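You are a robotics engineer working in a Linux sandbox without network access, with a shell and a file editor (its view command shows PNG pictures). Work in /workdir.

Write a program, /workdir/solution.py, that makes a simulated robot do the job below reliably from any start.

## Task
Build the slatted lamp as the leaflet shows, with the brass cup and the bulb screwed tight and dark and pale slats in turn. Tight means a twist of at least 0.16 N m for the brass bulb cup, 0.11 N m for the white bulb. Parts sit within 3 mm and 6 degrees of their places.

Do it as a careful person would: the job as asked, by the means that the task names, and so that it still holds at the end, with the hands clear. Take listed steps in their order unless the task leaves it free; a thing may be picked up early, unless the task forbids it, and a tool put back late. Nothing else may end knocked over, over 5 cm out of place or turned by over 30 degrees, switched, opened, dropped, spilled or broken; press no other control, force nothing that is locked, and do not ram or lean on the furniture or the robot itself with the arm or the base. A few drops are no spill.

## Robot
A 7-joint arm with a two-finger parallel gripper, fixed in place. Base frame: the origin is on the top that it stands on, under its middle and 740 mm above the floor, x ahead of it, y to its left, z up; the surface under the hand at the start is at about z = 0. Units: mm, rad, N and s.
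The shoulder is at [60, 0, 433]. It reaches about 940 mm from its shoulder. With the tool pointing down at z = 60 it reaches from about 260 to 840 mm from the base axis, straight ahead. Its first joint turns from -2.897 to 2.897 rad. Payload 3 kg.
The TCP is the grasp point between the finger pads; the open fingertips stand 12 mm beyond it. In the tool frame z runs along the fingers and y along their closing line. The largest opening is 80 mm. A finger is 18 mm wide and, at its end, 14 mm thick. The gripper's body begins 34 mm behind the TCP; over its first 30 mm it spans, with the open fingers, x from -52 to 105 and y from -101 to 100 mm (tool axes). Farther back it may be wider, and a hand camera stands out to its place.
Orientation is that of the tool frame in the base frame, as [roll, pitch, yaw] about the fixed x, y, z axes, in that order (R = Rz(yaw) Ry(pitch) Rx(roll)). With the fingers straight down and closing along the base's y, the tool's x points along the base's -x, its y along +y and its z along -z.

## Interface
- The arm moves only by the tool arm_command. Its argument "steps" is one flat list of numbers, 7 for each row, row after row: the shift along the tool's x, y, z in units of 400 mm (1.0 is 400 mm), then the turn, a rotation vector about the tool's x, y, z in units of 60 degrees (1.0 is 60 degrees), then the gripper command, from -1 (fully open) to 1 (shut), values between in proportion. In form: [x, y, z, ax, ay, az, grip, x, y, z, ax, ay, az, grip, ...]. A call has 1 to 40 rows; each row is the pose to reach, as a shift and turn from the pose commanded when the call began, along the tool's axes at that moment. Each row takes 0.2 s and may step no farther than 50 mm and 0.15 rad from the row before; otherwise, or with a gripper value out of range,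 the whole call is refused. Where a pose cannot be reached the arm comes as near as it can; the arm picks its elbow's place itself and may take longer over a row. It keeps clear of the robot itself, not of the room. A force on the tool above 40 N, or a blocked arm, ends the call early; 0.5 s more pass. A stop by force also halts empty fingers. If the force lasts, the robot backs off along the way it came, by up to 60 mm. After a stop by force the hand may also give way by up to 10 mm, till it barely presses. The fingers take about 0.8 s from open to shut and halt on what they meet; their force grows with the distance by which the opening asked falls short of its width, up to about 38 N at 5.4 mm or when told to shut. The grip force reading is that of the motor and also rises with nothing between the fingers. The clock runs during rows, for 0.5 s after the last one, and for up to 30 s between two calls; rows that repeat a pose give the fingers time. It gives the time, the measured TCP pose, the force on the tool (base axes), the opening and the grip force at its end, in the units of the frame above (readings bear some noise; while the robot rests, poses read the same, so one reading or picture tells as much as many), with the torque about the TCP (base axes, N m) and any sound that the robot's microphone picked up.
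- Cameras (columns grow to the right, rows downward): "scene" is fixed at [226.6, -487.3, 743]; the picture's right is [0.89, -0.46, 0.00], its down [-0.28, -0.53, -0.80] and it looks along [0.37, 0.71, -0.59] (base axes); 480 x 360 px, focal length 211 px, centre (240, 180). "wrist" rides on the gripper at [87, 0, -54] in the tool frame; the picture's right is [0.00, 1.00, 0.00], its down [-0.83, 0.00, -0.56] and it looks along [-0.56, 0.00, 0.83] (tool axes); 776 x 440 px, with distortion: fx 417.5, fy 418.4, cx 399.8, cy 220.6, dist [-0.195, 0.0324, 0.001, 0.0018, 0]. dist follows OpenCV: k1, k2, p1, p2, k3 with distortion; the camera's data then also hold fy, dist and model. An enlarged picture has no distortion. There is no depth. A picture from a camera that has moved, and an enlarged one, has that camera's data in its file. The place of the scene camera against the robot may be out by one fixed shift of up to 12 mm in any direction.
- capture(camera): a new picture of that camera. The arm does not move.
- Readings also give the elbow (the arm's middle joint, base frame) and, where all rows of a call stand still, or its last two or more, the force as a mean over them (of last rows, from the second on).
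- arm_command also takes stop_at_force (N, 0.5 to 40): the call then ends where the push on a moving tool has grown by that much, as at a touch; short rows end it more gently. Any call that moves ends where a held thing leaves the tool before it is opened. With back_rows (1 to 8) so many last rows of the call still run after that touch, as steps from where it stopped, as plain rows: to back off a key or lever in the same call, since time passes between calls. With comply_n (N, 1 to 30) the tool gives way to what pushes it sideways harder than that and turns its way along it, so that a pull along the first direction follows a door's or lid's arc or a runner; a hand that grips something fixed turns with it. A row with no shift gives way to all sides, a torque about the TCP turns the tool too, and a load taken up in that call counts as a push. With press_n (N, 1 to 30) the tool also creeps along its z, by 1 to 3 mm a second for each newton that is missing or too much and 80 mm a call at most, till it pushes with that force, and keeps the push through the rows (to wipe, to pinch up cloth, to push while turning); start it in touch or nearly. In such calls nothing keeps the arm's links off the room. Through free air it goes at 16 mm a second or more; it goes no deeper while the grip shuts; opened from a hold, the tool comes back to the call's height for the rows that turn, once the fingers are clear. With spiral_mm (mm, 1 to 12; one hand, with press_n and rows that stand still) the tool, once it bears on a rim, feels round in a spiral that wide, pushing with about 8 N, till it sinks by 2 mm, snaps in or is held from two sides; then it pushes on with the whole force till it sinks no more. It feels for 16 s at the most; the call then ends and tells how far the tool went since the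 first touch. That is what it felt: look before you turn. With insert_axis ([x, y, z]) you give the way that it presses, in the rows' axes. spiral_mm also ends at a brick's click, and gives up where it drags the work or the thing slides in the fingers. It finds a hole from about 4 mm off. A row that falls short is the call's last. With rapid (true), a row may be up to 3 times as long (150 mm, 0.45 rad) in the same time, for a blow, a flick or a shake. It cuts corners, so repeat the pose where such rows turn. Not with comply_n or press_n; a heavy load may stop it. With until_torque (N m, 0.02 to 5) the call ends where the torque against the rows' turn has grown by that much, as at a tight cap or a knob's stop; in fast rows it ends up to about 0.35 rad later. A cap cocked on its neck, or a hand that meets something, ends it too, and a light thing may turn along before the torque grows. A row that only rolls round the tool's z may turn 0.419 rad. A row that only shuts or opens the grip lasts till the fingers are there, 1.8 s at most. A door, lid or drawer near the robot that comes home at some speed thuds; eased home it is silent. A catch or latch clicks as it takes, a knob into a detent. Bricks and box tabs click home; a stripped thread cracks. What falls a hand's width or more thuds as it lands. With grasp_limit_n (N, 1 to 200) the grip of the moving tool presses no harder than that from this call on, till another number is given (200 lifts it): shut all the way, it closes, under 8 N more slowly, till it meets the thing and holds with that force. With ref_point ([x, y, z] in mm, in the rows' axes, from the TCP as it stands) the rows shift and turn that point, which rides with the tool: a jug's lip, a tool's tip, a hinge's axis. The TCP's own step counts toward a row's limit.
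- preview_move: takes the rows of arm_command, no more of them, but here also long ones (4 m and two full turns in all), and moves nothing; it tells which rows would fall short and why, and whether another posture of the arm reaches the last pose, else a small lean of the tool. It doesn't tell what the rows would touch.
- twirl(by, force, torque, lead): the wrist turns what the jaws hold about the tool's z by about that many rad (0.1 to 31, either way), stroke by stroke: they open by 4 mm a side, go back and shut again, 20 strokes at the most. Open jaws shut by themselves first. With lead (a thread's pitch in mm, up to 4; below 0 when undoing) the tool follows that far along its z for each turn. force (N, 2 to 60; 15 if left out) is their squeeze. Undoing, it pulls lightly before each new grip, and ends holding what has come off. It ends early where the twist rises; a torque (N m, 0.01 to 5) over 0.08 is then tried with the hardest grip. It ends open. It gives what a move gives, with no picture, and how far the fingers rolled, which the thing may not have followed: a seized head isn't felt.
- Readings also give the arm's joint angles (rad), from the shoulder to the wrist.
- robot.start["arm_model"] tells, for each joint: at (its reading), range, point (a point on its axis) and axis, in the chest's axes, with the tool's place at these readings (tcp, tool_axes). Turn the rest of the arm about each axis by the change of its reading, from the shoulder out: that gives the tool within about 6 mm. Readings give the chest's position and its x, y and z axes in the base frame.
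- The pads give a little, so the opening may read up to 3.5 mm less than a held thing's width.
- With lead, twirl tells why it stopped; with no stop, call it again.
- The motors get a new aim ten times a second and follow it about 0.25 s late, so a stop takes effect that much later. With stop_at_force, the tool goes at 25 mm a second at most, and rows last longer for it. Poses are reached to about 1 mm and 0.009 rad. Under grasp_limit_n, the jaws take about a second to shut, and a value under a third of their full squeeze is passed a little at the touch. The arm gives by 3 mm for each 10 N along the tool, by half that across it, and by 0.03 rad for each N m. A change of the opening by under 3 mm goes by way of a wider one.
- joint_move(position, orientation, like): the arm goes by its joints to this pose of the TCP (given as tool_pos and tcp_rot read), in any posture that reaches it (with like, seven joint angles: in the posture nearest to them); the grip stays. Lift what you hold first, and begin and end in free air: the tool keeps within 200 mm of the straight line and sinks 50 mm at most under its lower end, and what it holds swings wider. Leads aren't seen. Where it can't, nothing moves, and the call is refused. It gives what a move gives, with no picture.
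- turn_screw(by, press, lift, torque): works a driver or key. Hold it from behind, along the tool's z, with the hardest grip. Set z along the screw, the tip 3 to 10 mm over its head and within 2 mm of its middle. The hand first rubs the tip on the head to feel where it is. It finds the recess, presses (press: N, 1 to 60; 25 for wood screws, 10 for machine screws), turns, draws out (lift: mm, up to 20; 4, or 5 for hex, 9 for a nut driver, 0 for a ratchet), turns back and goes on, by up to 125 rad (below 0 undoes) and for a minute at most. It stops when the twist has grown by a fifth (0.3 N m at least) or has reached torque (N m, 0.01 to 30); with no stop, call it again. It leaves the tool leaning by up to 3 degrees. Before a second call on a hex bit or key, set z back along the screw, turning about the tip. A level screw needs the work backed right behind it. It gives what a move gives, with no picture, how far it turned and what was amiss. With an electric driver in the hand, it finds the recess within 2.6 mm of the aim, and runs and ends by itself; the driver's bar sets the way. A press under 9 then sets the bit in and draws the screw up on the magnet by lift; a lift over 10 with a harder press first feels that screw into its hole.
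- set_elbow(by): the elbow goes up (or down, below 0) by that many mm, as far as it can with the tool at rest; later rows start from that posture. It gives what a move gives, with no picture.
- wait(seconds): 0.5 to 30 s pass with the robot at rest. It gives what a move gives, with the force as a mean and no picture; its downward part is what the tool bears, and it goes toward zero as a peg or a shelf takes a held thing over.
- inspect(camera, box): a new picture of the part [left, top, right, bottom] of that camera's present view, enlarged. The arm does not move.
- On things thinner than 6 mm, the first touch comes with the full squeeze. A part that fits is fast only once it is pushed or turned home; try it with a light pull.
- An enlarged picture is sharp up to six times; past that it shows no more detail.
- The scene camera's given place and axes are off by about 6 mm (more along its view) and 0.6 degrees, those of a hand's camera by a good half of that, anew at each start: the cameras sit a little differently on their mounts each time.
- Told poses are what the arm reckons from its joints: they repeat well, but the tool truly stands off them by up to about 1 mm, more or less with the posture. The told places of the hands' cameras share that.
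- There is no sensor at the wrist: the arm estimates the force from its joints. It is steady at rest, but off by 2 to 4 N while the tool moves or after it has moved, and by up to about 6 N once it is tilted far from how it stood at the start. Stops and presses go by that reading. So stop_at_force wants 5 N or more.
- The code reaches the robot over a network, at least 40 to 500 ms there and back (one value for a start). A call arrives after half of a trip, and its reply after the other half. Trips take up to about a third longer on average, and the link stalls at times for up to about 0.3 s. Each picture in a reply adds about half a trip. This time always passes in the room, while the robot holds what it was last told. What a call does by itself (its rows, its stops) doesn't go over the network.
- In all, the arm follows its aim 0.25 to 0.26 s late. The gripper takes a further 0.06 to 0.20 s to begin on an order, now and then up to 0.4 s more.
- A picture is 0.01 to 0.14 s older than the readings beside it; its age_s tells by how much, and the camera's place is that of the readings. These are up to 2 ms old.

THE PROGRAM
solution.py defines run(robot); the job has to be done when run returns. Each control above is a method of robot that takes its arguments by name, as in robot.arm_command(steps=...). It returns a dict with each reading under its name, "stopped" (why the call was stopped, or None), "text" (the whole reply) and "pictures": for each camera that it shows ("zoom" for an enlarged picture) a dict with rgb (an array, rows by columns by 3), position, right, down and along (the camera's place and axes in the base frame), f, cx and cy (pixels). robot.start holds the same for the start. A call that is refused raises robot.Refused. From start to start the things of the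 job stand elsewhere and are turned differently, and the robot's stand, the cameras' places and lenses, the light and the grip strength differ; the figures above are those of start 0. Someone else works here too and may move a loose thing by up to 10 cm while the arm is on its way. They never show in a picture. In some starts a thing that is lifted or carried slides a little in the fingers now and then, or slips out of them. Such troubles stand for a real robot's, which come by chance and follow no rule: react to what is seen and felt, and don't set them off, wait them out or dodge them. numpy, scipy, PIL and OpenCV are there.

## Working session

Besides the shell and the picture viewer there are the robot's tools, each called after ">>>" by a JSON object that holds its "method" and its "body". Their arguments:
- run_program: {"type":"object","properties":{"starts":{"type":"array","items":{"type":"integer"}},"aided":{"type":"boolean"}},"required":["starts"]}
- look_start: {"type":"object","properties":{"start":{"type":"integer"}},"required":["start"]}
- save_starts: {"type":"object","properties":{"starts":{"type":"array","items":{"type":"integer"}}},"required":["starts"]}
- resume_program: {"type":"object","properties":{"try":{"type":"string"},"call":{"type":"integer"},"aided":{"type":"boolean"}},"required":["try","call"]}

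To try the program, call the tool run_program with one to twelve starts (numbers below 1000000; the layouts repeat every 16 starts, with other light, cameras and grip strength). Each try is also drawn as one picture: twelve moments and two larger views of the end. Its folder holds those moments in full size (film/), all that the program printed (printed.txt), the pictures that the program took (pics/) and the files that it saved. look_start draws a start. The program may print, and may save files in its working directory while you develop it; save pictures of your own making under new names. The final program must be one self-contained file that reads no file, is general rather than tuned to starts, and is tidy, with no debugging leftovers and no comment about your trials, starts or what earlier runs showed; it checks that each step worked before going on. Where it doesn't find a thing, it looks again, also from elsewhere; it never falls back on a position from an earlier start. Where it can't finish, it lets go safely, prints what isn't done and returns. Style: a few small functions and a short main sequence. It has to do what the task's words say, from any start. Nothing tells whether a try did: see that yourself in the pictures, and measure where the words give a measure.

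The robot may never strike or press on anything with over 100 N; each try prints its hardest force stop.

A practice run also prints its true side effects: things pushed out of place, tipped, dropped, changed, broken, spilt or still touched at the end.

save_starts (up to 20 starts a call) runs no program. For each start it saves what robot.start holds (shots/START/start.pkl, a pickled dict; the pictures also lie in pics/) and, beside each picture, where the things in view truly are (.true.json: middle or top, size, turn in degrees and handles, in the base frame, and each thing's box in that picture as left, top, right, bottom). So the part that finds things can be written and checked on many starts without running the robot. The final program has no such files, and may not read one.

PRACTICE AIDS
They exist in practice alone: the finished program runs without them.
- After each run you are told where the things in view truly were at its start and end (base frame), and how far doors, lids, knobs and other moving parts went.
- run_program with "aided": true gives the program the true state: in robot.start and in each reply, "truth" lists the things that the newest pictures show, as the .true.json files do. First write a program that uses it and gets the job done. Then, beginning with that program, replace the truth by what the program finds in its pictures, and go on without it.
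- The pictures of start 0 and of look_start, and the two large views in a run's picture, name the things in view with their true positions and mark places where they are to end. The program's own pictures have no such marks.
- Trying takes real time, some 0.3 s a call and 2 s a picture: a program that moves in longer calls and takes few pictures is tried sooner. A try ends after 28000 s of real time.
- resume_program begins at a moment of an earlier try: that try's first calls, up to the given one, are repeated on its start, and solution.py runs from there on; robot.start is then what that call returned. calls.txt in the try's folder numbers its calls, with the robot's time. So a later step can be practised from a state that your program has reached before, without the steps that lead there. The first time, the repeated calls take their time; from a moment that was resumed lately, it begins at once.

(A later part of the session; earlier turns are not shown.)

View /tmp/c.png

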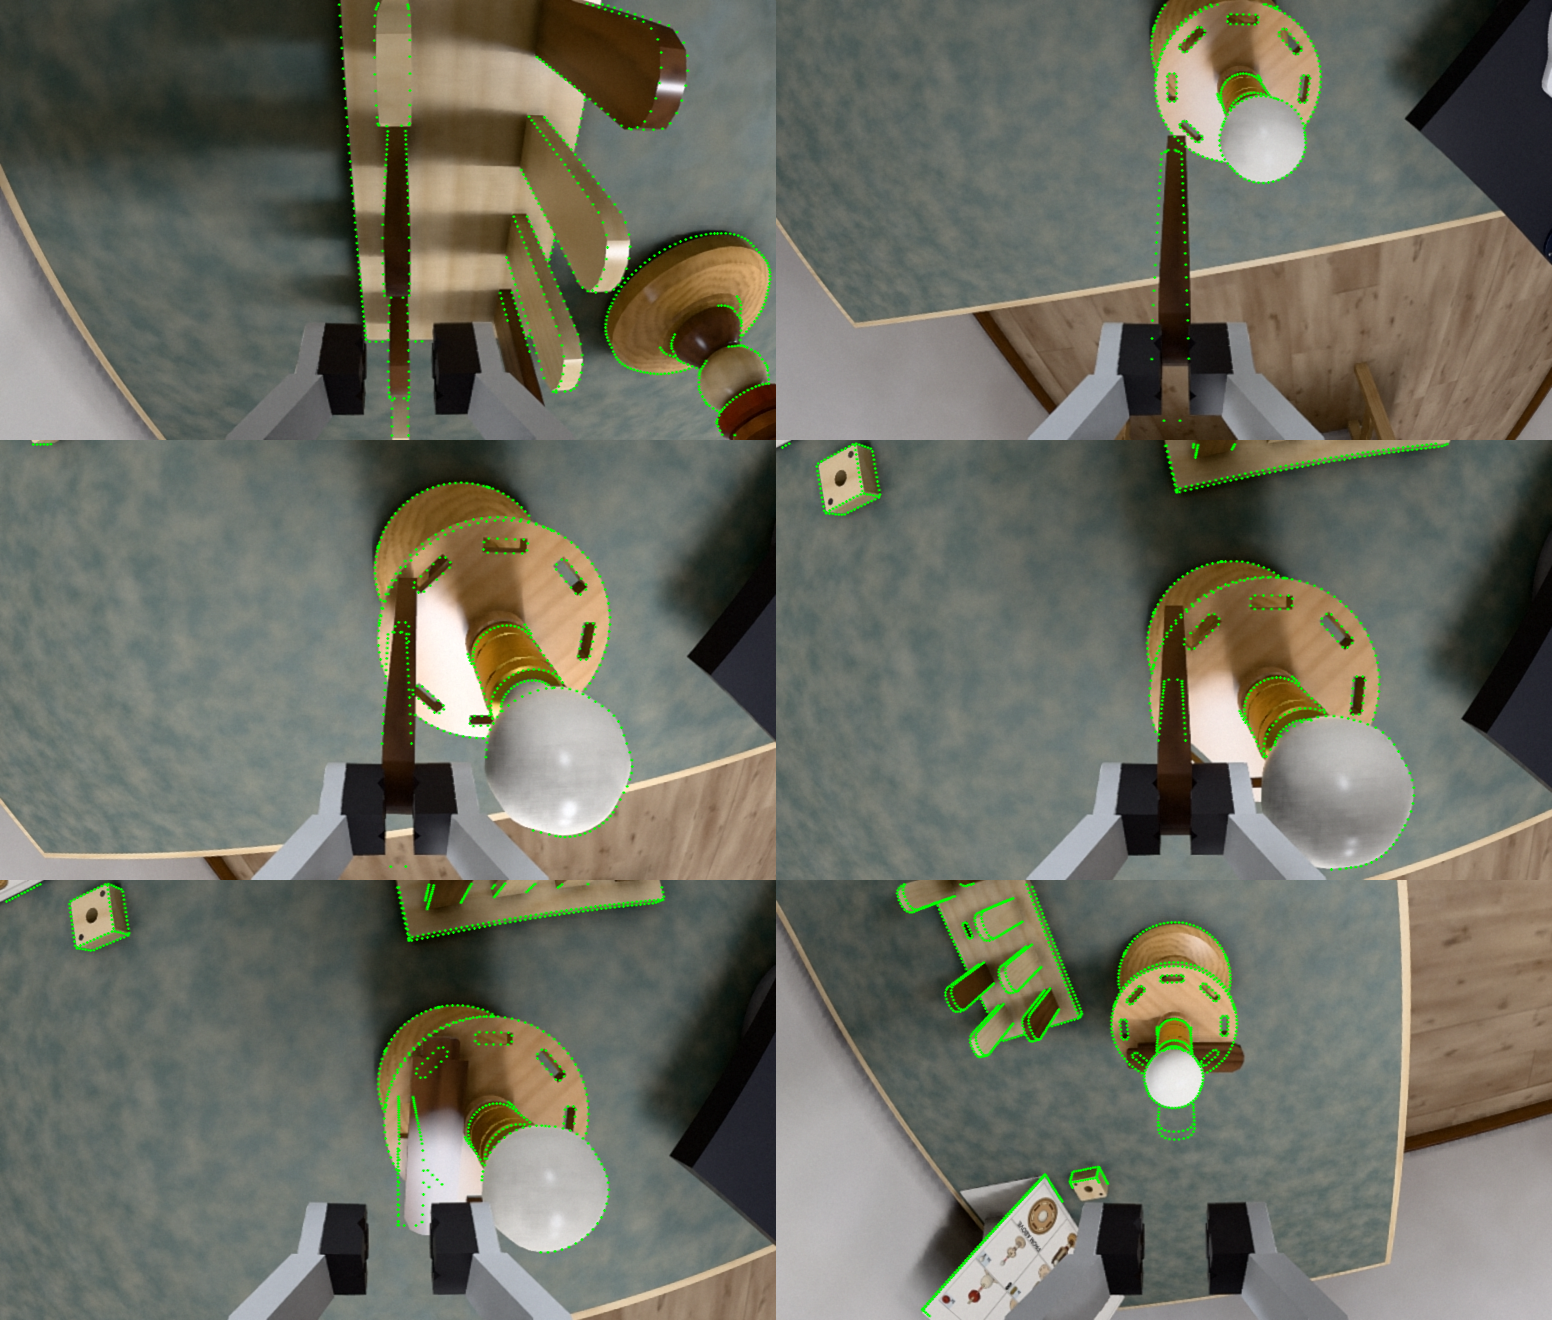

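```bash
cd /workdir; f(){ awk -v a=$2 -v b=$3 '$1>a && $1<b' runs/031_start$1/all.txt | grep -v " base " | sed 's/; the commanded pose now lies on the row.s line//; s/stopped in row//' | cut -c1-170; echo; }; f 212 625 760; f 218 380 640;  f 218 790 905; f 213 165 300
```

```text
 625.6 #60    lamp 0.89 [ 0.4 -0.5]
 625.6 #60    hand walnut slat 0.94 [-1.2 -0.3 -1. ] [-0.2 -0.2  0. ]
 628.0 #61    lamp 0.87 [-0.4 -0.2]
 628.0 #61    hand walnut slat 0.92 [-1.   0.1 -1. ] [-0.2 -0.2 -0. ]
 630.5 #61    lower 0 -0.5 [-2.5, -1.0, 4.1]
 633.3 #62    lamp 0.86 [-0.2 -0.2]
 633.3 #62    seat walnut slat 0.95 [ 0.  -0.   0.5]
 639.8 #63    look walnut slat 0.96 [ 0.8 -0.  -0. ]
 644.1 #63    pick walnut slat True reach 639 tilt 8 w 7.7 28.0 q [ 0.2  0.9  0.4  1.7 -0.3  0.8 -2.4]
 649.8 #64    lamp 0.89 [0.3 0.1]
 649.8 #64    hand walnut slat 0.84 [-0.3  0.1  0.1] [-0. -0.  0.]
 651.3 #65    lamp 0.88 [-0.4  0.4]
 651.3 #65    hand walnut slat 0.91 [ 0.1  0.4 -0. ] [ 0.  0. -0.]
 655.1 #65    stop  1: touch None False [408.8, 300.5, 267.9] tilt 9 [-0.2, -0.7, 1.1] 
 655.1 #65    lower 0 12.2 [-0.2, -0.7, 1.1]
 655.1 #66    hand walnut slat 0.83 [ 0.3  0.4 -0.3] [0.1 0.1 0. ]
 656.3 #66    stop  1: touch None False [408.8, 300.4, 267.8] tilt 9 [-0.3, 0.3, 1.3] 
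 656.3 #66    lower 1 11.8 [-0.3, 0.3, 1.3]
 656.3 #67    hand walnut slat 0.64 [ 0.2  0.5 -0.2] [0. 0. 0.]
 674.5 #67    stop  1: touch None False [407.0, 302.3, 265.7] tilt 8 [-1.3, -1.0, 2.3] 
 674.5 #67    lower 2 9.9 [-1.3, -1.0, 2.3]
 674.5 #68    hand walnut slat 0.72 [0.1 0.  0.2] [0. 0. 0.]
 674.5 #68 slid walnut slat 0.72 [1.3 0.  4.7] [0.4 0.4 0. ]
 675.4 #68 the walnut slat does not go in
 678.2 #69    lamp 0.91 [ 0.7 -0.1]
 678.2 #69    hand walnut slat 0.9 [-0.   0.2  0.1] [0. 0. 0.]
 680.5 #70    lamp 0.86 [-0.3  0.4]
 680.5 #70    hand walnut slat 0.88 [0.1 0.  0.2] [ 0.  0. -0.]
 682.7 #70    stop  1: touch None False [408.5, 299.4, 265.6] tilt 8 [-1.8, -1.1, 2.6] 
 682.7 #70    lower 0 14.8 [-1.8, -1.1, 2.6]
 682.7 #71    hand walnut slat 0.81 [0.1 0.3 0. ] [ 0.  0. -0.]
 683.9 #71    stop  1: touch None False [409.1, 299.4, 265.3] tilt 8 [-1.2, 0.7, 1.2] 
 683.9 #71    lower 1 14.4 [-1.2, 0.7, 1.2]
 683.9 #72    hand walnut slat 0.78 [0.5 0.2 0.6] [ 0.1  0.1 -0. ]
 702.4 #72    stop  1: touch None False [405.0, 300.5, 263.5] tilt 7 [-0.5, -0.7, 2.7] 
 702.4 #72    lower 2 13.1 [-0.5, -0.7, 2.7]
 702.4 #73    hand walnut slat 0.88 [0.  0.2 0. ] [0.1 0.1 0. ]
 703.3 #73 the walnut slat does not go in
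 706.1 #74    lamp 0.91 [ 0.1 -0.5]
 706.1 #74    hand walnut slat 0.86 [0.4 0.1 0.6] [0.1 0.1 0. ]
 707.6 #75    lamp 0.89 [-0.1  0.1]
 707.6 #75    hand walnut slat 0.84 [0.3 0.3 0.3] [0.1 0.1 0. ]
 711.4 #75    stop  1: touch None False [409.2, 299.6, 263.5] tilt 7 [-1.6, 0.4, 3.0] 
 711.4 #75    lower 0 12.8 [-1.6, 0.4, 3.0]
 711.4 #76    hand walnut slat 0.78 [-1.1  0.2 -1.4] [-0.2 -0.2 -0. ]
 712.6 #76    stop  1: touch None False [409.3, 299.5, 263.4] tilt 7 [-1.0, 0.2, 2.0] 
 712.6 #76    lower 1 11.1 [-1.0, 0.2, 2.0]
 712.6 #77    hand walnut slat 0.65 [-1.1  0.2 -1.4] [-0.2 -0.2  0. ]
 712.6 #77 slid walnut slat 0.65 [4.3 0.2 1.3] [ 1.7  1.6 -0. ]
 730.8 #77    stop  1: touch None False [410.2, 295.0, 260.5] tilt 7 [0.1, 0.9, -0.3] 
 730.8 #77    lower 2 10.8 [0.1, 0.9, -0.3]
 730.8 #78    hand walnut slat 0.88 [-0.5 -0.4 -0.5] [-0. -0. -0.]
 731.7 #78 the walnut slat does not go in
 734.5 #79    lamp 0.9 [ 0.2 -0.3]
 734.5 #79    hand walnut slat 0.78 [0.  0.  0.2] [ 0.1  0.1 -0. ]
 737.6 #80    lamp 0.88 [-0.3  0.2]
 737.6 #80    hand walnut slat 0.78 [ 0.1 -0.2  0.4] [ 0.1  0.1 -0. ]
 737.6 #80 slid walnut slat 0.78 [ 9.1 -0.1 -1.7] [ 4.6  4.4 -0. ]
 741.6 #80    lower 0 -1.2 [-1.6, -0.6, 3.7]
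 743.7 #81    lamp 0.83 [0.4 0.1]
 743.7 #81    seat walnut slat 0.66 [0.1 2.  0. ]
 754.9 #82    look maple slat 0.93 [-0.3  0.3 -0. ]
 759.2 #82    pick maple slat True reach 689 tilt 0 w 7.7 28.0 q [ 0.4  0.9  0.2  1.6 -0.3  0.7  0.7]

 409.4 #38    twirl None 17.977 None [45.9, 369.0, 205.3]
 481.1 #38    twirl the twist at the wrist rose to the torque asked for 12.584 None [41.7, 365.4, 205.2]
 482.1 #39    lamp 0.94 [-9.8 -3.3]
 482.1 #39 the oak foot is not where it was
 505.4 #43    locate oak foot 0.001 (array([  7.5, 376.1,   0. ]), 0)
 541.6 #49    locate oak foot 0.087 (array([ 35. , 365.7,   0. ]), 0)
 570.2 #53    locate oak foot 0.096 (array([ 35.2, 365.7,   0. ]), 0)
 570.2 #54    lamp 0.95 [-0.1 -0. ]
 570.2 #54    seat brass cup 0.9 [ 0.4 -0.1 -1.2]
 601.1 #54    twirl the twist at the wrist rose to the torque asked for 0.0 None [35.4, 365.7, 206.0]
 602.2 #55    lamp 0.97 [ 1.2 -2.1]
 602.2 #55    seat brass cup 0.92 [-0.1  0.3 -1.4]
 611.6 #56    look white bulb 0.88 [-0.2  0.1  0.1]
 617.2 #56    pick white bulb True reach 550 tilt 0 w 43.0 36.8 q [ 1.7  0.7 -0.1  2.1  0.3  0.3  0.6]
 622.9 #57    lamp 0.89 [-0.8  0.2]
 622.9 #57    hand white bulb 0.84 [-0.  -0.3  0.4] [ 0.1 -0.1 -0. ]
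 626.3 #58    lamp 0.96 [ 0.2 -0.1]
 626.3 #58    hand white bulb 0.87 [-0.1 -0.4  0.2] [ 0. -0. -0.]
 631.7 #58    stop  1: touch None False [35.0, 363.8, 266.4] tilt 1 [4.3, 2.8, 4.2] 
 631.7 #58    lower 0 0.1 [4.3, 2.8, 4.2]
 633.9 #59    lamp 0.94 [-0.2  0.2]
 633.9 #59    seat white bulb 0.87 [0.4 0.4 8.4]

 790.3 #68    stop  1: touch None False [35.1, 412.6, 255.4] tilt 0 [3.8, 0.4, 3.6] 
 790.3 #68    lower 0 1.3 [3.8, 0.4, 3.6]
 792.7 #69    lamp 0.88 [0.2 0.2]
 792.7 #69    seat walnut slat 0.86 [-0.1  0.   0.4]
 805.0 #70    look walnut slat 1.0 [ 0.2 -0.9 -0. ]
 809.9 #70    pick walnut slat True reach 256 tilt 8 w 7.5 37.2 q [-0.9 -0.9  2.1  2.9  1.7  0.7 -1.9]
 811.0 #70 there is no way to bring the walnut slat to its place
 825.0 #71    lamp 0.93 [-0.9 -0.2]
 825.0 #71    hand walnut slat 1.0 [-0.3 -0.1 -0.1] [-0.1 -0.   0. ]
 826.9 #72    lamp 0.94 [ 0.2 -0.1]
 826.9 #72    hand walnut slat 0.96 [-0.5 -0.2 -0.1] [-0.1 -0.   0. ]
 831.7 #72    stop  1: touch None False [-12.4, 360.8, 256.8] tilt 8 [3.3, 2.4, 4.9] 
 831.7 #72    lower 0 0.5 [3.3, 2.4, 4.9]
 834.1 #73    lamp 0.93 [-0.2  0. ]
 834.1 #73    seat walnut slat 0.99 [-0.1 -0.4 -0.2]
 846.5 #74    look walnut slat 0.96 [ 0.8  0.1 -0.5]
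 851.4 #74    pick walnut slat True reach 167 tilt 40 w 29.1 36.7 q [ 0.9  0.3 -0.4  2.9  0.6  0.7 -3.3]
 854.7 #75    hand walnut slat 0.44 [-1.3  0.3  1.6] [-0.  -0.6 -0. ]
 857.8 #75    stop  1: touch None False [275.5, 139.7, 113.8] tilt 40 [5.3, 2.4, 4.6] 
 857.8 #75    lower 0 1.0 [5.3, 2.4, 4.6]
 871.7 #76    look walnut slat 0.99 [-0.6 -2.1 -0. ]
 871.7 #77    look walnut slat 0.99 [ 0.  -0.1 -0. ]
 876.9 #77    pick walnut slat True reach 255 tilt 8 w 7.6 36.6 q [-1.4 -0.4  2.5  2.9  1.4  0.2 -1.9]
 878.3 #77 there is no way to bring the walnut slat to its place
 888.7 #78    lamp 0.88 [0.4 0.5]
 888.7 #78    hand walnut slat 1.0 [0.2 0.7 0.4] [-0.   0.1  0. ]
 892.5 #79    lamp 0.89 [0.4 0.1]
 892.5 #79    hand walnut slat 0.98 [0.2 0.6 0.6] [-0.   0.1  0. ]
 897.4 #79    stop  1: touch None False [38.3, 316.8, 257.2] tilt 8 [1.9, 3.0, 6.6] 
 897.4 #79    lower 0 1.3 [1.9, 3.0, 6.6]
 899.6 #80    lamp 0.92 [-0.2 -0.1]
 899.6 #80    seat walnut slat 0.9 [-0.6 -0.2  0.6]

 172.4 #22    look red disc 0.94 [-0.2  0.1 -0.1]
 176.0 #22    stop  2: the arm was blocked (forearm on something outside);  None False [287.0, -208.5, 25.8] tilt 1 [-0.3, -0.5, -0.2] 
 176.8 #22 the red disc or something else met the fingers too early
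 199.1 #26    locate red disc 0.465 (array([ 285.1, -207.7,   -0.5]), 1)
 199.1 #26    locate red disc 0.477 (array([ 284.8, -207.6,   15.5]), 179)
 219.2 #27    look red disc 0.94 [-0.4  0.  -0.2]
 224.0 #27    pick red disc True reach 305 tilt 0 w 46.8 24.6 q [ 1.6 -0.8 -2.7  2.5 -2.   0.3  0.2]
 230.2 #28    lamp 0.93 [-0.3  0.1]
 230.2 #28    hand red disc 0.98 [ 0.2 -0.1  0.3] [ 0.2 -0.2  0. ]
 232.8 #29    lamp 0.95 [ 0.3 -0.2]
 232.8 #29    hand red disc 0.97 [ 0.5 -0.2  0.4] [ 0.3 -0.3 -0. ]
 236.7 #29    lower 0 -3.1 [-0.2, -0.5, 0.7]
 238.7 #30    lamp 0.91 [-0.1  0.1]
 238.7 #30    seat red disc 0.98 [-0.2  0.1 -0.3]
 250.6 #31    look cherry spool 0.22 [-2.3 -0.2  0.1]
 250.6 #31 the cherry spool is not where it was
 272.9 #35    locate cherry spool 0.216 (array([ 769.7, -202.6,   -0.5]), 1)
 272.9 #35    locate cherry spool 0.213 (array([ 769.9, -202.2,   31.5]), 179)
 289.8 #36    look cherry spool 0.9 [-0.7  0.6  0. ]
 294.8 #36    pick cherry spool True reach 737 tilt 0 w 38.8 24.6 q [ 2.4 -1.4 -2.4  1.1 -0.9  0.9  0.5]
```

```bash
cd /workdir; grep -h "twirl\|seat brass\|seat white" runs/031_start*/all.txt | sed 's/the twist at the wrist rose to the torque asked for/TIGHT/' | cut -c1-120 | awk '{$1="";$2="";print}' | paste -sd'|' | fold -w 4000; grep -h "calib" runs/031_start*/all.txt; grep -h " pick " runs/031_start*/all.txt | awk '{print $6,$8,$10,$13}' | sort | uniq -c | sort -k1nr | head -3; grep -h " pick " runs/031_start*/all.txt | grep -E "q \[ *-?[0-9.]+ +-?[0-9.]+ +-?(1\.[3-9]|2)" | cut -c1-140 | head -20
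```

```text
  seat brass cup 0.92 [0.1 0.1 3. ]|  twirl None 18.85 None [454.6, -42.2, 208.4]|  twirl TIGHT 0.035 None [454.7, -42.2, 208.2]|  seat brass cup 0.95 [-0.2 0.3 -1.4]|  seat white bulb 0.84 [0.4 0.5 8.7]|  twirl None 17.802 None [452.8, -42.6, 255.5]|  twirl TIGHT 0.716 None [452.6, -42.4, 254.6]|  seat white bulb 0.95 [ 0.2 -0. 0.1]|  seat brass cup 0.83 [-0.1 0.3 1.4]|  twirl None 17.977 None [336.2, 273.4, 204.0]|  twirl TIGHT 1.1 None [336.5, 273.6, 203.8]|  seat brass cup 0.9 [ 0.7 -0.3 -1.5]|  seat white bulb 0.94 [0.7 0. 8.1]|  twirl None 18.151 None [335.7, 272.4, 255.7]|  twirl TIGHT 0.559 None [335.7, 272.7, 254.6]|  seat white bulb 0.96 [-0.1 0. -0.4]|  seat brass cup 0.9 [0.2 0.1 2.6]|  twirl None 18.151 None [46.7, 460.6, 204.6]|  twirl TIGHT 1.1 None [46.8, 461.4, 203.7]|  seat brass cup 0.9 [-0.5 0.4 -1.6]|  seat white bulb 0.79 [-0.5 0.3 8.9]|  twirl None 17.977 None [46.5, 458.7, 255.9]|  twirl TIGHT 0.559 None [46.8, 458.7, 255.0]|  seat white bulb 0.89 [ 0. -0. 0.2]|  seat brass cup 0.87 [-0.3 0.3 3.3]|  twirl None 17.977 None [334.5, 245.7, 203.8]|  twirl TIGHT 1.117 None [334.4, 245.8, 203.7]|  seat brass cup 0.92 [ 0.5 0.3 -1.9]|  seat white bulb 0.93 [-0.2 -0.6 8.5]|  twirl None 18.151 None [333.9, 244.7, 254.8]|  twirl TIGHT 0.384 None [334.0, 244.9, 254.3]|  seat white bulb 0.92 [-0.1 -0.1 0.1]|  seat brass cup 0.92 [-0.1 0.2 3.5]|  twirl None 18.675 None [442.1, 333.4, 206.2]|  twirl TIGHT 0.541 None [441.9, 333.7, 205.9]|  seat brass cup 0.87 [-0.2 -0.3 -0.9]|  seat white bulb 0.85 [0.6 0.1 8.5]|  twirl None 18.151 None [442.0, 332.9, 255.9]|  twirl TIGHT 0.367 None [441.9, 332.8, 255.8]|  seat white bulb 0.93 [-0.2 0.2 0.1]|  seat brass cup 0.92 [0.1 0. 3.3]|  twirl None 17.802 None [421.3, -233.9, 205.1]|  twirl TIGHT 1.117 None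 [421.5, -233.5, 204.1]|  seat brass cup 0.9 [-0.2 0.1 -1.1]|  seat white bulb 0.95 [ 0.5 -0. 8.8]|  twirl None 18.675 None [420.7, -232.5, 254.4]|  twirl TIGHT 0.035 None [420.8, -232.6, 254.3]|  seat white bulb 0.95 [ 0.1 -0. -0. ]|  seat brass cup 0.95 [ 0.3 -0.1 3.3]|  twirl None 17.977 None [435.7, 54.0, 205.3]|  twirl TIGHT 3.194 None [433.9, 54.8, 204.0]|  seat brass cup 0.93 [-0.5 -0.1 -1.7]|  seat white bulb 0.9 [0.9 0.2 8. ]|  twirl None 18.151 None [432.7, 53.3, 255.3]|  twirl TIGHT 0.384 None [433.1, 53.2, 254.3]|  seat white bulb 0.91 [-0. 0.1 -0.2]|  seat brass cup 0.95 [-0.3 0.2 3.1]|  twirl None 17.977 None [45.9, 369.0, 205.3]|  twirl TIGHT 12.584 None [41.7, 365.4, 205.2]|  seat brass cup 0.9 [ 0.4 -0.1 -1.2]|  twirl TIGHT 0.0 None [35.4, 365.7, 206.0]|  seat brass cup 0.92 [-0.1 0.3 -1.4]|  seat white bulb 0.87 [0.4 0.4 8.4]|  twirl None 17.977 None [35.5, 364.8, 255.1]|  twirl TIGHT 0.593 None [35.4, 364.9, 255.5]|  seat white bulb 0.85 [ 0. -0. 0.1]|  seat brass cup 0.95 [ 0.8 -0.3 3. ]|  twirl None 18.675 None [499.2, 213.0, 205.3]|  twirl TIGHT 0.192 None [499.2, 213.3, 205.6]|  seat brass cup 0.88 [-0.4 0.4 -1.3]|  seat white bulb 0.88 [ 0.1 -0.5 8.7]|  twirl None 18.151 None [499.1, 213.7, 255.1]|  twirl TIGHT 0.716 None [499.4, 212.9, 255.2]|  seat white bulb 0.88 [ 0. -0.1 0. ]|  seat brass cup 0.91 [0.1 0.5 3.2]|  twirl None 17.977 None [437.2, -127.8, 206.0]|  twirl TIGHT 1.117 None [436.8, -127.9, 205.7]|  seat brass cup 0.94 [ 0.2 0.2 -1.4]|  seat white bulb 0.91 [-0.1 -0.4 8.5]|  twirl None 17.977 None [437.6, -127.6, 255.4]|  twirl TIGHT 0.559 None [437.5, -127.8, 254.6]|  seat white bulb 0.89 [-0.3 0. 0.4]
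 102.6 #13    calib [-0.  -2.9 -5.9] [-12.9   5.4 -10.3] (76, np.float64(0.7650066160897432))
  94.3 #13    calib [ 0.9  3.4 -5. ] [-2.6 -7.2 54.6] (59, np.float64(0.6637441361539589))
 118.3 #13    calib [ 3.9 -2.1 -0.2] [-9.5  8.6 35.2] (57, np.float64(0.9861623180472224))
  95.1 #13    calib [-3.   4.   3.4] [-23.  -22.8  -8.6] (72, np.float64(0.8172322373792691))
  84.4 #13    calib [ 0.8  0.7 -2.2] [ -1.6   0.  -33.6] (69, np.float64(0.7589630781995739))
  85.0 #13    calib [-3.3  0.6  4.9] [-0.2  4.3 50.1] (76, np.float64(0.8640045540985546))
  86.3 #13    calib [-1.9  5.1  1.1] [ 38.9  26.8 -46.7] (62, np.float64(0.5572678991383162))
 100.8 #13    calib [-0.  -3.8  0.6] [ 5.5 28.4  5.6] (59, np.float64(0.5923959537657029))
  83.1 #13    calib [ 2.7 -1.1 -1.4] [-0.2  4.5  2.7] (76, np.float64(0.8389703303211367))
  84.8 #13    calib [-0.2 -5.   0.2] [-2.   4.   3.8] (71, np.float64(1.5087166900996332))
      1 True 167 40 36.7
      1 True 193 24 24.1
      1 True 194 32 33.4
 704.5 #57    pick walnut slat True reach 194 tilt 32 w 7.6 33.4 q [-1.2 -0.4  2.4  3.   0.   0.4 -0.5]
 814.7 #69    pick maple slat True reach 251 tilt 8 w 7.6 33.8 q [-1.1 -0.7  2.2  2.9  1.6  0.5 -2. ]
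 224.0 #27    pick red disc True reach 305 tilt 0 w 46.8 24.6 q [ 1.6 -0.8 -2.7  2.5 -2.   0.3  0.2]
 294.8 #36    pick cherry spool True reach 737 tilt 0 w 38.8 24.6 q [ 2.4 -1.4 -2.4  1.1 -0.9  0.9  0.5]
 328.3 #40    pick birch hub True reach 844 tilt 32 w 30.4 25.3 q [ 2.4 -1.7 -2.4  0.6 -1.1  0.5  0.3]
 366.7 #44    pick brass cup True reach 465 tilt 0 w 29.2 25.2 q [ 1.4 -0.8 -2.6  2.3 -1.2  0.4  0.3]
 491.3 #49    pick white bulb True reach 590 tilt 8 w 43.4 25.5 q [ 1.9 -1.  -2.5  1.8 -1.   0.8  0. ]
 613.5 #54    pick walnut slat True reach 400 tilt 0 w 7.6 25.3 q [ 1.3 -0.5 -2.7  2.6 -1.   0.2 -0.5]
 643.7 #58    pick walnut slat True reach 384 tilt 0 w 7.6 24.8 q [ 1.  -0.5 -2.6  2.6 -1.2  0.3 -0.5]
 673.2 #62    pick walnut slat True reach 364 tilt 0 w 7.6 24.6 q [ 1.5 -0.4 -2.7  2.7 -1.1  0.2 -0.2]
 647.7 #59    pick walnut slat True reach 237 tilt 16 w 7.6 34.6 q [-2.2 -1.1  2.1  2.9  1.6  1.  -1.8]
 809.9 #70    pick walnut slat True reach 256 tilt 8 w 7.5 37.2 q [-0.9 -0.9  2.1  2.9  1.7  0.7 -1.9]
 876.9 #77    pick walnut slat True reach 255 tilt 8 w 7.6 36.6 q [-1.4 -0.4  2.5  2.9  1.4  0.2 -1.9]
```

```bash
cd /workdir && wc -l src/*.py dev/*.py && cat src/a_model.py
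```

```text
   278 src/a_model.py
   300 src/b_vision.py
   141 src/c_arm.py
   265 src/d_bench.py
   335 src/e_job.py
   123 dev/aid.py
    42 dev/base.py
    40 dev/box.py
    10 dev/cal.py
    13 dev/cov.py
    46 dev/dbg.py
    43 dev/drop.py
     4 dev/ed.py
    56 dev/fake.py
    22 dev/fal.py
    24 dev/hold.py
    29 dev/kin.py
     3 dev/leaf.py
    32 dev/lg.py
    44 dev/prof.py
    13 dev/sheet.py
    12 dev/t.py
    15 dev/t2.py
    44 dev/util.py
    29 dev/vz.py
  1963 total
"""Builds the slatted lamp: beads and hub on the rod, cup and bulb screwed tight, slats in turn.

Lengths are in mm, angles in rad, poses are 4 x 4 matrices in the base frame.
"""
from copy import copy
from itertools import permutations

import cv2
import numpy as np
from numpy.linalg import inv, norm
from scipy.linalg import block_diag
from scipy.ndimage import gaussian_filter, gaussian_filter1d, maximum_filter
from scipy.spatial import ConvexHull
from scipy.spatial.transform import Rotation

# ---------------------------------------------------------------- geometry

UP = np.array([0., 0, 1])
DOWN = np.diag([-1., 1, -1, 1])


def shift(x=0, y=0, z=0):
    """Translations; the arguments may be arrays."""
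    offset = np.stack(np.broadcast_arrays(x, y, z), -1)
    pose = np.tile(np.eye(4), offset.shape[:-1] + (1, 1))
    pose[..., :3, 3] = offset
    return pose


def turn(x=0, y=0, z=0):
    """Rotations by a rotation vector; the arguments may be arrays."""
    vector = np.stack(np.broadcast_arrays(x, y, z), -1).astype(float)
    pose = np.tile(np.eye(4), vector.shape[:-1] + (1, 1))
    pose[..., :3, :3] = Rotation.from_rotvec(vector.reshape(-1, 3)).as_matrix().reshape(vector.shape + (3,))
    return pose


def rotvec(pose):
    return Rotation.from_matrix(pose[..., :3, :3]).as_rotvec()


def apply(pose, points):
    return points @ np.swapaxes(pose[..., :3, :3], -1, -2) + pose[..., None, :3, 3]


def tilt(tool):
    """The angle between the fingers and straight down."""
    return np.arccos(np.clip(-tool[..., 2, 2], -1, 1))


def levelled(pose):
    """The pose turned about its y till its z is as near to straight up as it gets."""
    return pose @ turn(y=np.arctan2(pose[..., 2, 0], pose[..., 2, 2]))


def grid(*axes):
    return [values.ravel() for values in np.meshgrid(*axes)]


# ---------------------------------------------------------------- the parts and the bench

# Things as stacks of convex pieces. A level of a piece is (height, radius) or (height, half length, half width).
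PROFILES = {
    'foot': [[(0, 66), (5, 70), (20, 70), (28, 62)], [(28, 35.5), (30.5, 35.5), (34, 33)],
             [(34, 4.8), (185.5, 4.8), (187.6, 3.8)]],
    'cone': [[(0, 26), (1.7, 28), (9.5, 28), (26.3, 16.5), (27, 15)]],
    'ball': [[(0, 12), (6, 20), (15, 24.5), (25, 24.5), (34, 20), (40, 12)]],
    'disc': [[(0, 21.7), (3, 25), (13, 25), (16, 21.7)]],
    'spool': [[(0, 18), (2, 20), (10, 20), (16, 13)], [(16, 13), (22, 20), (30, 20), (32, 18)]],
    'hub': [[(0, 60), (12, 60)], [(12, 16), (23, 16), (24, 15)]],
    'cup': [[(0, 11.7), (3.2, 15), (47, 15)]],
    'bulb': [[(0, 3.1), (4.9, 6.6), (23.5, 7.2)], [(24.2, 10.7), (36.7, 13.1)],
             [(36.7, 13.1), (45.9, 20), (56.9, 22.6), (67.9, 20.1), (77.3, 11.7), (80, .1)]],
    'slat': [[(0, 10, 3), (12, 10, 3)], [(12, 15, 4), (104, 15, 4), (112, 11, 4), (115, 4, 4)]],
    'rack': [[(0, 125, 60), (17, 125, 60)]],
    'block': [[(0, 25, 25), (27, 25, 25)]],
    'leaflet': [[(0, 220, 1), (300, 220, 1)]],
    'finger': [[(-40, 12, 15), (13, 11, 8)]],
}
BORES = {'cone': 5.9, 'ball': 5.9, 'disc': 5.9, 'spool': 5.9, 'hub': 5.9, 'cup': 7.2}
HUB_SLOTS = turn(z=np.arange(8) * np.pi / 4) @ shift(48) @ turn(z=np.pi / 2)
RACK_SLOTS = shift(np.tile([-90, -30, 30, 90], 2), np.repeat([-35, 35], 4), 5)
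MAT = np.array([(-865, -495), (405, 325)])   # two corners of the bench's mat, in the rack's frame
ORDER = ['oak foot', 'walnut cone', 'maple ball', 'red disc', 'cherry spool', 'birch hub', 'brass cup', 'white bulb',
         *['walnut slat'] * 4, *['maple slat'] * 4]
# The height of each part's lower end in the finished lamp.
SEATS = {'foot': 0, 'cone': 34, 'ball': 61, 'disc': 101, 'spool': 117, 'hub': 149, 'cup': 173, 'bulb': 197, 'slat': 149}
# Where each part can be held: its width there, and the heights over its lower end, the best first.
HOLDS = {'foot': (10, 158), 'cone': (56, 12), 'ball': (49, 20, 29), 'disc': (50, 12, 18), 'spool': (40, 18, 34),
         'hub': (32, 24), 'cup': (30, 34, 44, 53), 'bulb': (44, 59), 'slat': (8, 102)}
THREADS = {'cup': (5, 1.5, .25), 'bulb': (8, 2.8, .17)}   # length, pitch, and the twist that makes it tight (N m)


def section(z, x, y=None):
    """The corners of a level, anticlockwise."""
    if y is not None:
        return np.array([(x, y, z), (-x, y, z), (-x, -y, z), (x, -y, z)], float)
    angle = np.arange(48) * np.pi / 24
    return np.column_stack([x * np.cos(angle), x * np.sin(angle), np.full(48, z)])


def edges(sections):
    """The outer edges of a stack of sections in short bits: rows of middle, direction and the two faces' normals."""
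    around, along = np.roll(sections, -1, 1) - sections, sections[1:] - sections[:-1]
    faces = np.cross(around[:-1] + around[1:], along)
    faces /= norm(faces, axis=2, keepdims=True)
    rows = np.vstack([np.stack([sections[1:-1], around[1:-1], faces[:-1], faces[1:]], 2),
                      np.stack([sections[:-1], along, faces, np.roll(faces, 1, 1)], 2)]).reshape(-1, 4, 3)
    bits = []
    for start, vector, *normals in rows[np.sum(np.cross(rows[:, 2], rows[:, 3]) * rows[:, 1], 1) < -1e-6]:
        count = int(norm(vector) / 5) + 1
        bits += [(start + vector * (i + .5) / count, vector / count, *normals) for i in range(count)]
    return np.array(bits)


def contours(bits, eyes):
    """Which bits of edge are outlines, and which are creases, for eyes given in the same frame."""
    middles, _, first, second = bits.transpose(1, 0, 2)
    one, other = (eyes @ normal.T > np.sum(normal * middles, 1) for normal in (first, second))
    return one ^ other, one & other & (np.sum(first * second, 1) < .5)


class Part:
    """A thing on the bench: its shape, and its pose as last seen."""

    def __init__(self, name, pose=None):
        self.name, self.pose, self.seat = name, pose, None   # seat: its pose on the foot, once it is mounted
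        self.mounted = self.done = self.lost = False
        self.colour, self.kind = name.split()
        kind = self.kind
        self.pieces = [np.vstack([section(*level) for level in piece]) for piece in PROFILES[kind]]
        self.planes = [np.unique(ConvexHull(piece).equations.round(4), axis=0) for piece in self.pieces]
        self.points = np.vstack(self.pieces)
        self.height = self.points[:, 2].max()
        self.round = len(PROFILES[kind][0][0]) == 2
        self.middle = UP * {'foot': 20, 'hub': 8, 'bulb': 52}.get(kind, self.height / 2)
        self.width, *self.holds = HOLDS.get(kind, (0,))
        levels = list(dict.fromkeys(sum(PROFILES[kind], [])))
        bore = (BORES.get(kind, .01),) * (len(levels[0]) - 1)
        levels = [(0, *bore), *levels, (self.height, *bore)]
        if kind in BORES:
            levels = [(3, *bore), *levels, (self.height - 3, *bore)]
        self.edges = edges(np.array([section(*level) for level in levels]))
        if kind in ('hub', 'rack'):
            slots, top = HUB_SLOTS if kind == 'hub' else RACK_SLOTS, 12
            rim = np.array([section(top, 12, 5), section(top, 10.3, 3.3), section(top - 3, 10.3, 3.3)])
            self.edges = np.vstack([self.edges, *(edges(apply(slot, rim)) for slot in slots)])
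        self.skin = self.edges[np.linspace(0, len(self.edges) - 1, 150).astype(int), 0]

    @property
    def centre(self):
        return apply(self.pose, self.middle)[0]

    def hides(self, points, eye, margin):
        """Whether the part, grown by the margin, stands between each point and the eye."""
        local, hidden = apply(inv(self.pose), np.vstack([points, eye])), np.zeros(len(points), bool)
        for planes in self.planes:
            outside = local @ planes[:, :3].T + planes[:, 3] - margin
            near, far = outside[:-1], outside[-1]
            cut = near / (near - far + 1e-9)
            enters = np.where(near > 0, np.where(far > 0, 2, cut), 0).max(1)
            hidden |= enters < np.where(far > 0, cut, 1).min(1)
        return hidden

    def solids(self):
        boxes = [(piece.min(0), piece.max(0)) for piece in self.pieces]
        if not self.round:
            return [(self.pose, low, high, 0) for low, high in boxes]
        return [(self.pose, low * UP, high * UP, high[0]) for low, high in boxes]


# A solid is (frame, low corner, high corner, radius by which it is widened in the frame's x and y).
ROBOT_SOLIDS = [
    (shift(), (-205, -130, 60), (140, 210, 100), 0),      # the stand's plate
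    (shift(-175, 172), (0, 0, 0), (0, 0, 1500), 35),      # its post
    (shift(), (0, 0, 100), (60, 0, 230), 80),             # the arm's foot
    (shift(60), (0, 0, 100), (0, 0, 480), 70),            # its first link
]


def distance(points, solids):
    """From each point to the nearest solid; zero inside."""
    nearest = np.full(points.shape[:-1], 1e3)
    for frame, low, high, radius in solids:
        local = (points - frame[:3, 3]) @ frame[:3, :3]
        out = np.maximum(np.maximum(low - local, local - high), 0)
        side = np.maximum(np.hypot(out[..., 0], out[..., 1]) - radius, 0)
        nearest = np.minimum(nearest, np.hypot(side, out[..., 2]))
    return nearest


# ---------------------------------------------------------------- the arm and the hand

def spheres(low, high, radius):
    """Rows of (x, y, z, radius) that fill a box."""
    axes = [np.linspace(a + radius, b - radius, int(np.ceil((b - a - 2 * radius) / (1.3 * radius))) + 1)
            for a, b in zip(low, high)]
    return np.stack(np.meshgrid(*axes, [radius]), -1).reshape(-1, 4)


HAND = np.vstack([
    spheres((-23, -103, -116), (23, 103, -35), 12),       # body
    spheres((-54, -22, -87), (-31, 22, -47), 8),          # connector
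    spheres((74, -17, -89), (113, 17, -51), 12),          # camera
    spheres((25, -8, -108), (85, 8, -78), 8),             # its stalk
    spheres((-46, -94, -162), (46, 106, -105), 26),       # flange
    spheres((-52, -52, -295), (52, 52, -140), 50),        # last link
])


def fingers(opening):
    finger = np.vstack([spheres((-10, 0, -11), (10, 14, 12), 5), spheres((-10, 8, -24), (10, 21, -9), 6.5),
                        spheres((-11, 13, -38), (11, 26, -19), 6.5)])
    finger[:, 1] += opening / 2
    return np.vstack([finger, finger * [1, -1, 1, 1]])


def to_polar(tool):
    """A tool pose as azimuth, reach, height, lean (two angles) and roll, all as seen from the shoulder."""
    x, y, z = tool[:3, 3] - [60, 0, 0]
    azimuth = np.arctan2(y, x)
    frame = turn(z=-azimuth) @ tool @ DOWN
    lean = np.cross(UP, frame[:3, 2]) / np.sinc(tilt(tool) / np.pi)
    roll = rotvec(turn(*-lean) @ frame)[2]
    return np.array([azimuth, np.hypot(x, y), z, lean[0], lean[1], (roll + 2.35) % (2 * np.pi) - 2.35])


def from_polar(azimuth, reach, z, side=0, inward=0, roll=0):
    return shift(60) @ turn(z=azimuth) @ shift(reach, 0, z) @ turn(side, inward) @ turn(z=roll) @ DOWN


def route(waypoints, step=42):
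    """Poses at most one row apart that swing round the shoulder through the waypoints."""
    polar = [to_polar(pose) for pose in waypoints]
    poses = []
    for a, b in zip(polar, polar[1:]):
        fine = from_polar(*np.linspace(a, b, 21).T)
        moves = inv(fine[:-1]) @ fine[1:]
        rows = 20 * max(norm(moves[:, :3, 3], axis=1).max() / step, norm(rotvec(moves), axis=1).max() / (step / 330))
        poses += list(from_polar(*np.linspace(a, b, int(rows) + 2)[1:].T))
    return np.array(poses)


class Chain:
    """The arm's kinematics, from the model that the robot gives."""

    def __init__(self, start):
        model, chest = start['arm_model'], np.array(start['chest position'])
        self.rest, self.axes = np.array(model['at']), np.array(model['axis'])
        self.low, self.high = np.array(model['range']).T
        self.points = model['point'] + chest
        self.tool = shift(*model['tcp'] + chest)
        self.tool[:3, :3] = np.transpose(model['tool_axes'])

    def forward(self, angles):
        frame, points, axes = np.tile(np.eye(4), (len(angles), 1, 1)), [], []
        for point, axis, change in zip(self.points, self.axes, (angles - self.rest).T):
            points.append(frame[:, :3, :3] @ point + frame[:, :3, 3])
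            axes.append(frame[:, :3, :3] @ axis)
            frame = frame @ shift(*point) @ turn(*np.outer(axis, change)) @ shift(*-point)
        return frame @ self.tool, np.stack(points, 1), np.stack(axes, 1)

    def solve(self, tools):
        """Joint angles with the elbow up, the joints' places, and whether each pose is reached."""
        angles = np.array([(p[0], .3, 0, 2.1, 0, .7, -p[5]) for p in map(to_polar, tools)])
        # The elbow joint may pass its limit a little: there the robot swings its elbow aside instead.
        low, high = self.low + [.1, .1, .1, .42, .1, .06, .1], self.high + [-.1, -.1, -.1, .075, -.1, -.1, -.1]
        for step in range(40):
            angles = np.clip(angles, low, high)
            now, points, axes = self.forward(angles)
            error = np.hstack([(tools - now)[:, :3, 3] / 300, rotvec(tools @ inv(now))])[..., None]
            jacobian = np.dstack([np.cross(axes, now[:, None, :3, 3] - points) / 300, axes]).transpose(0, 2, 1)
            inverse = jacobian.transpose(0, 2, 1) @ inv(jacobian @ jacobian.transpose(0, 2, 1) + 1e-3 * np.eye(6))
            upright = (angles * [0, 0, -.2, 0, 0, 0, 0])[..., None] * (step < 30)
            change = (inverse @ (error - jacobian @ upright) + upright)[..., 0]
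            angles = angles + change / np.maximum(1, np.abs(change).max(1, keepdims=True) / .4)
        return angles, points, norm(error[..., 0], axis=1) < .003
```

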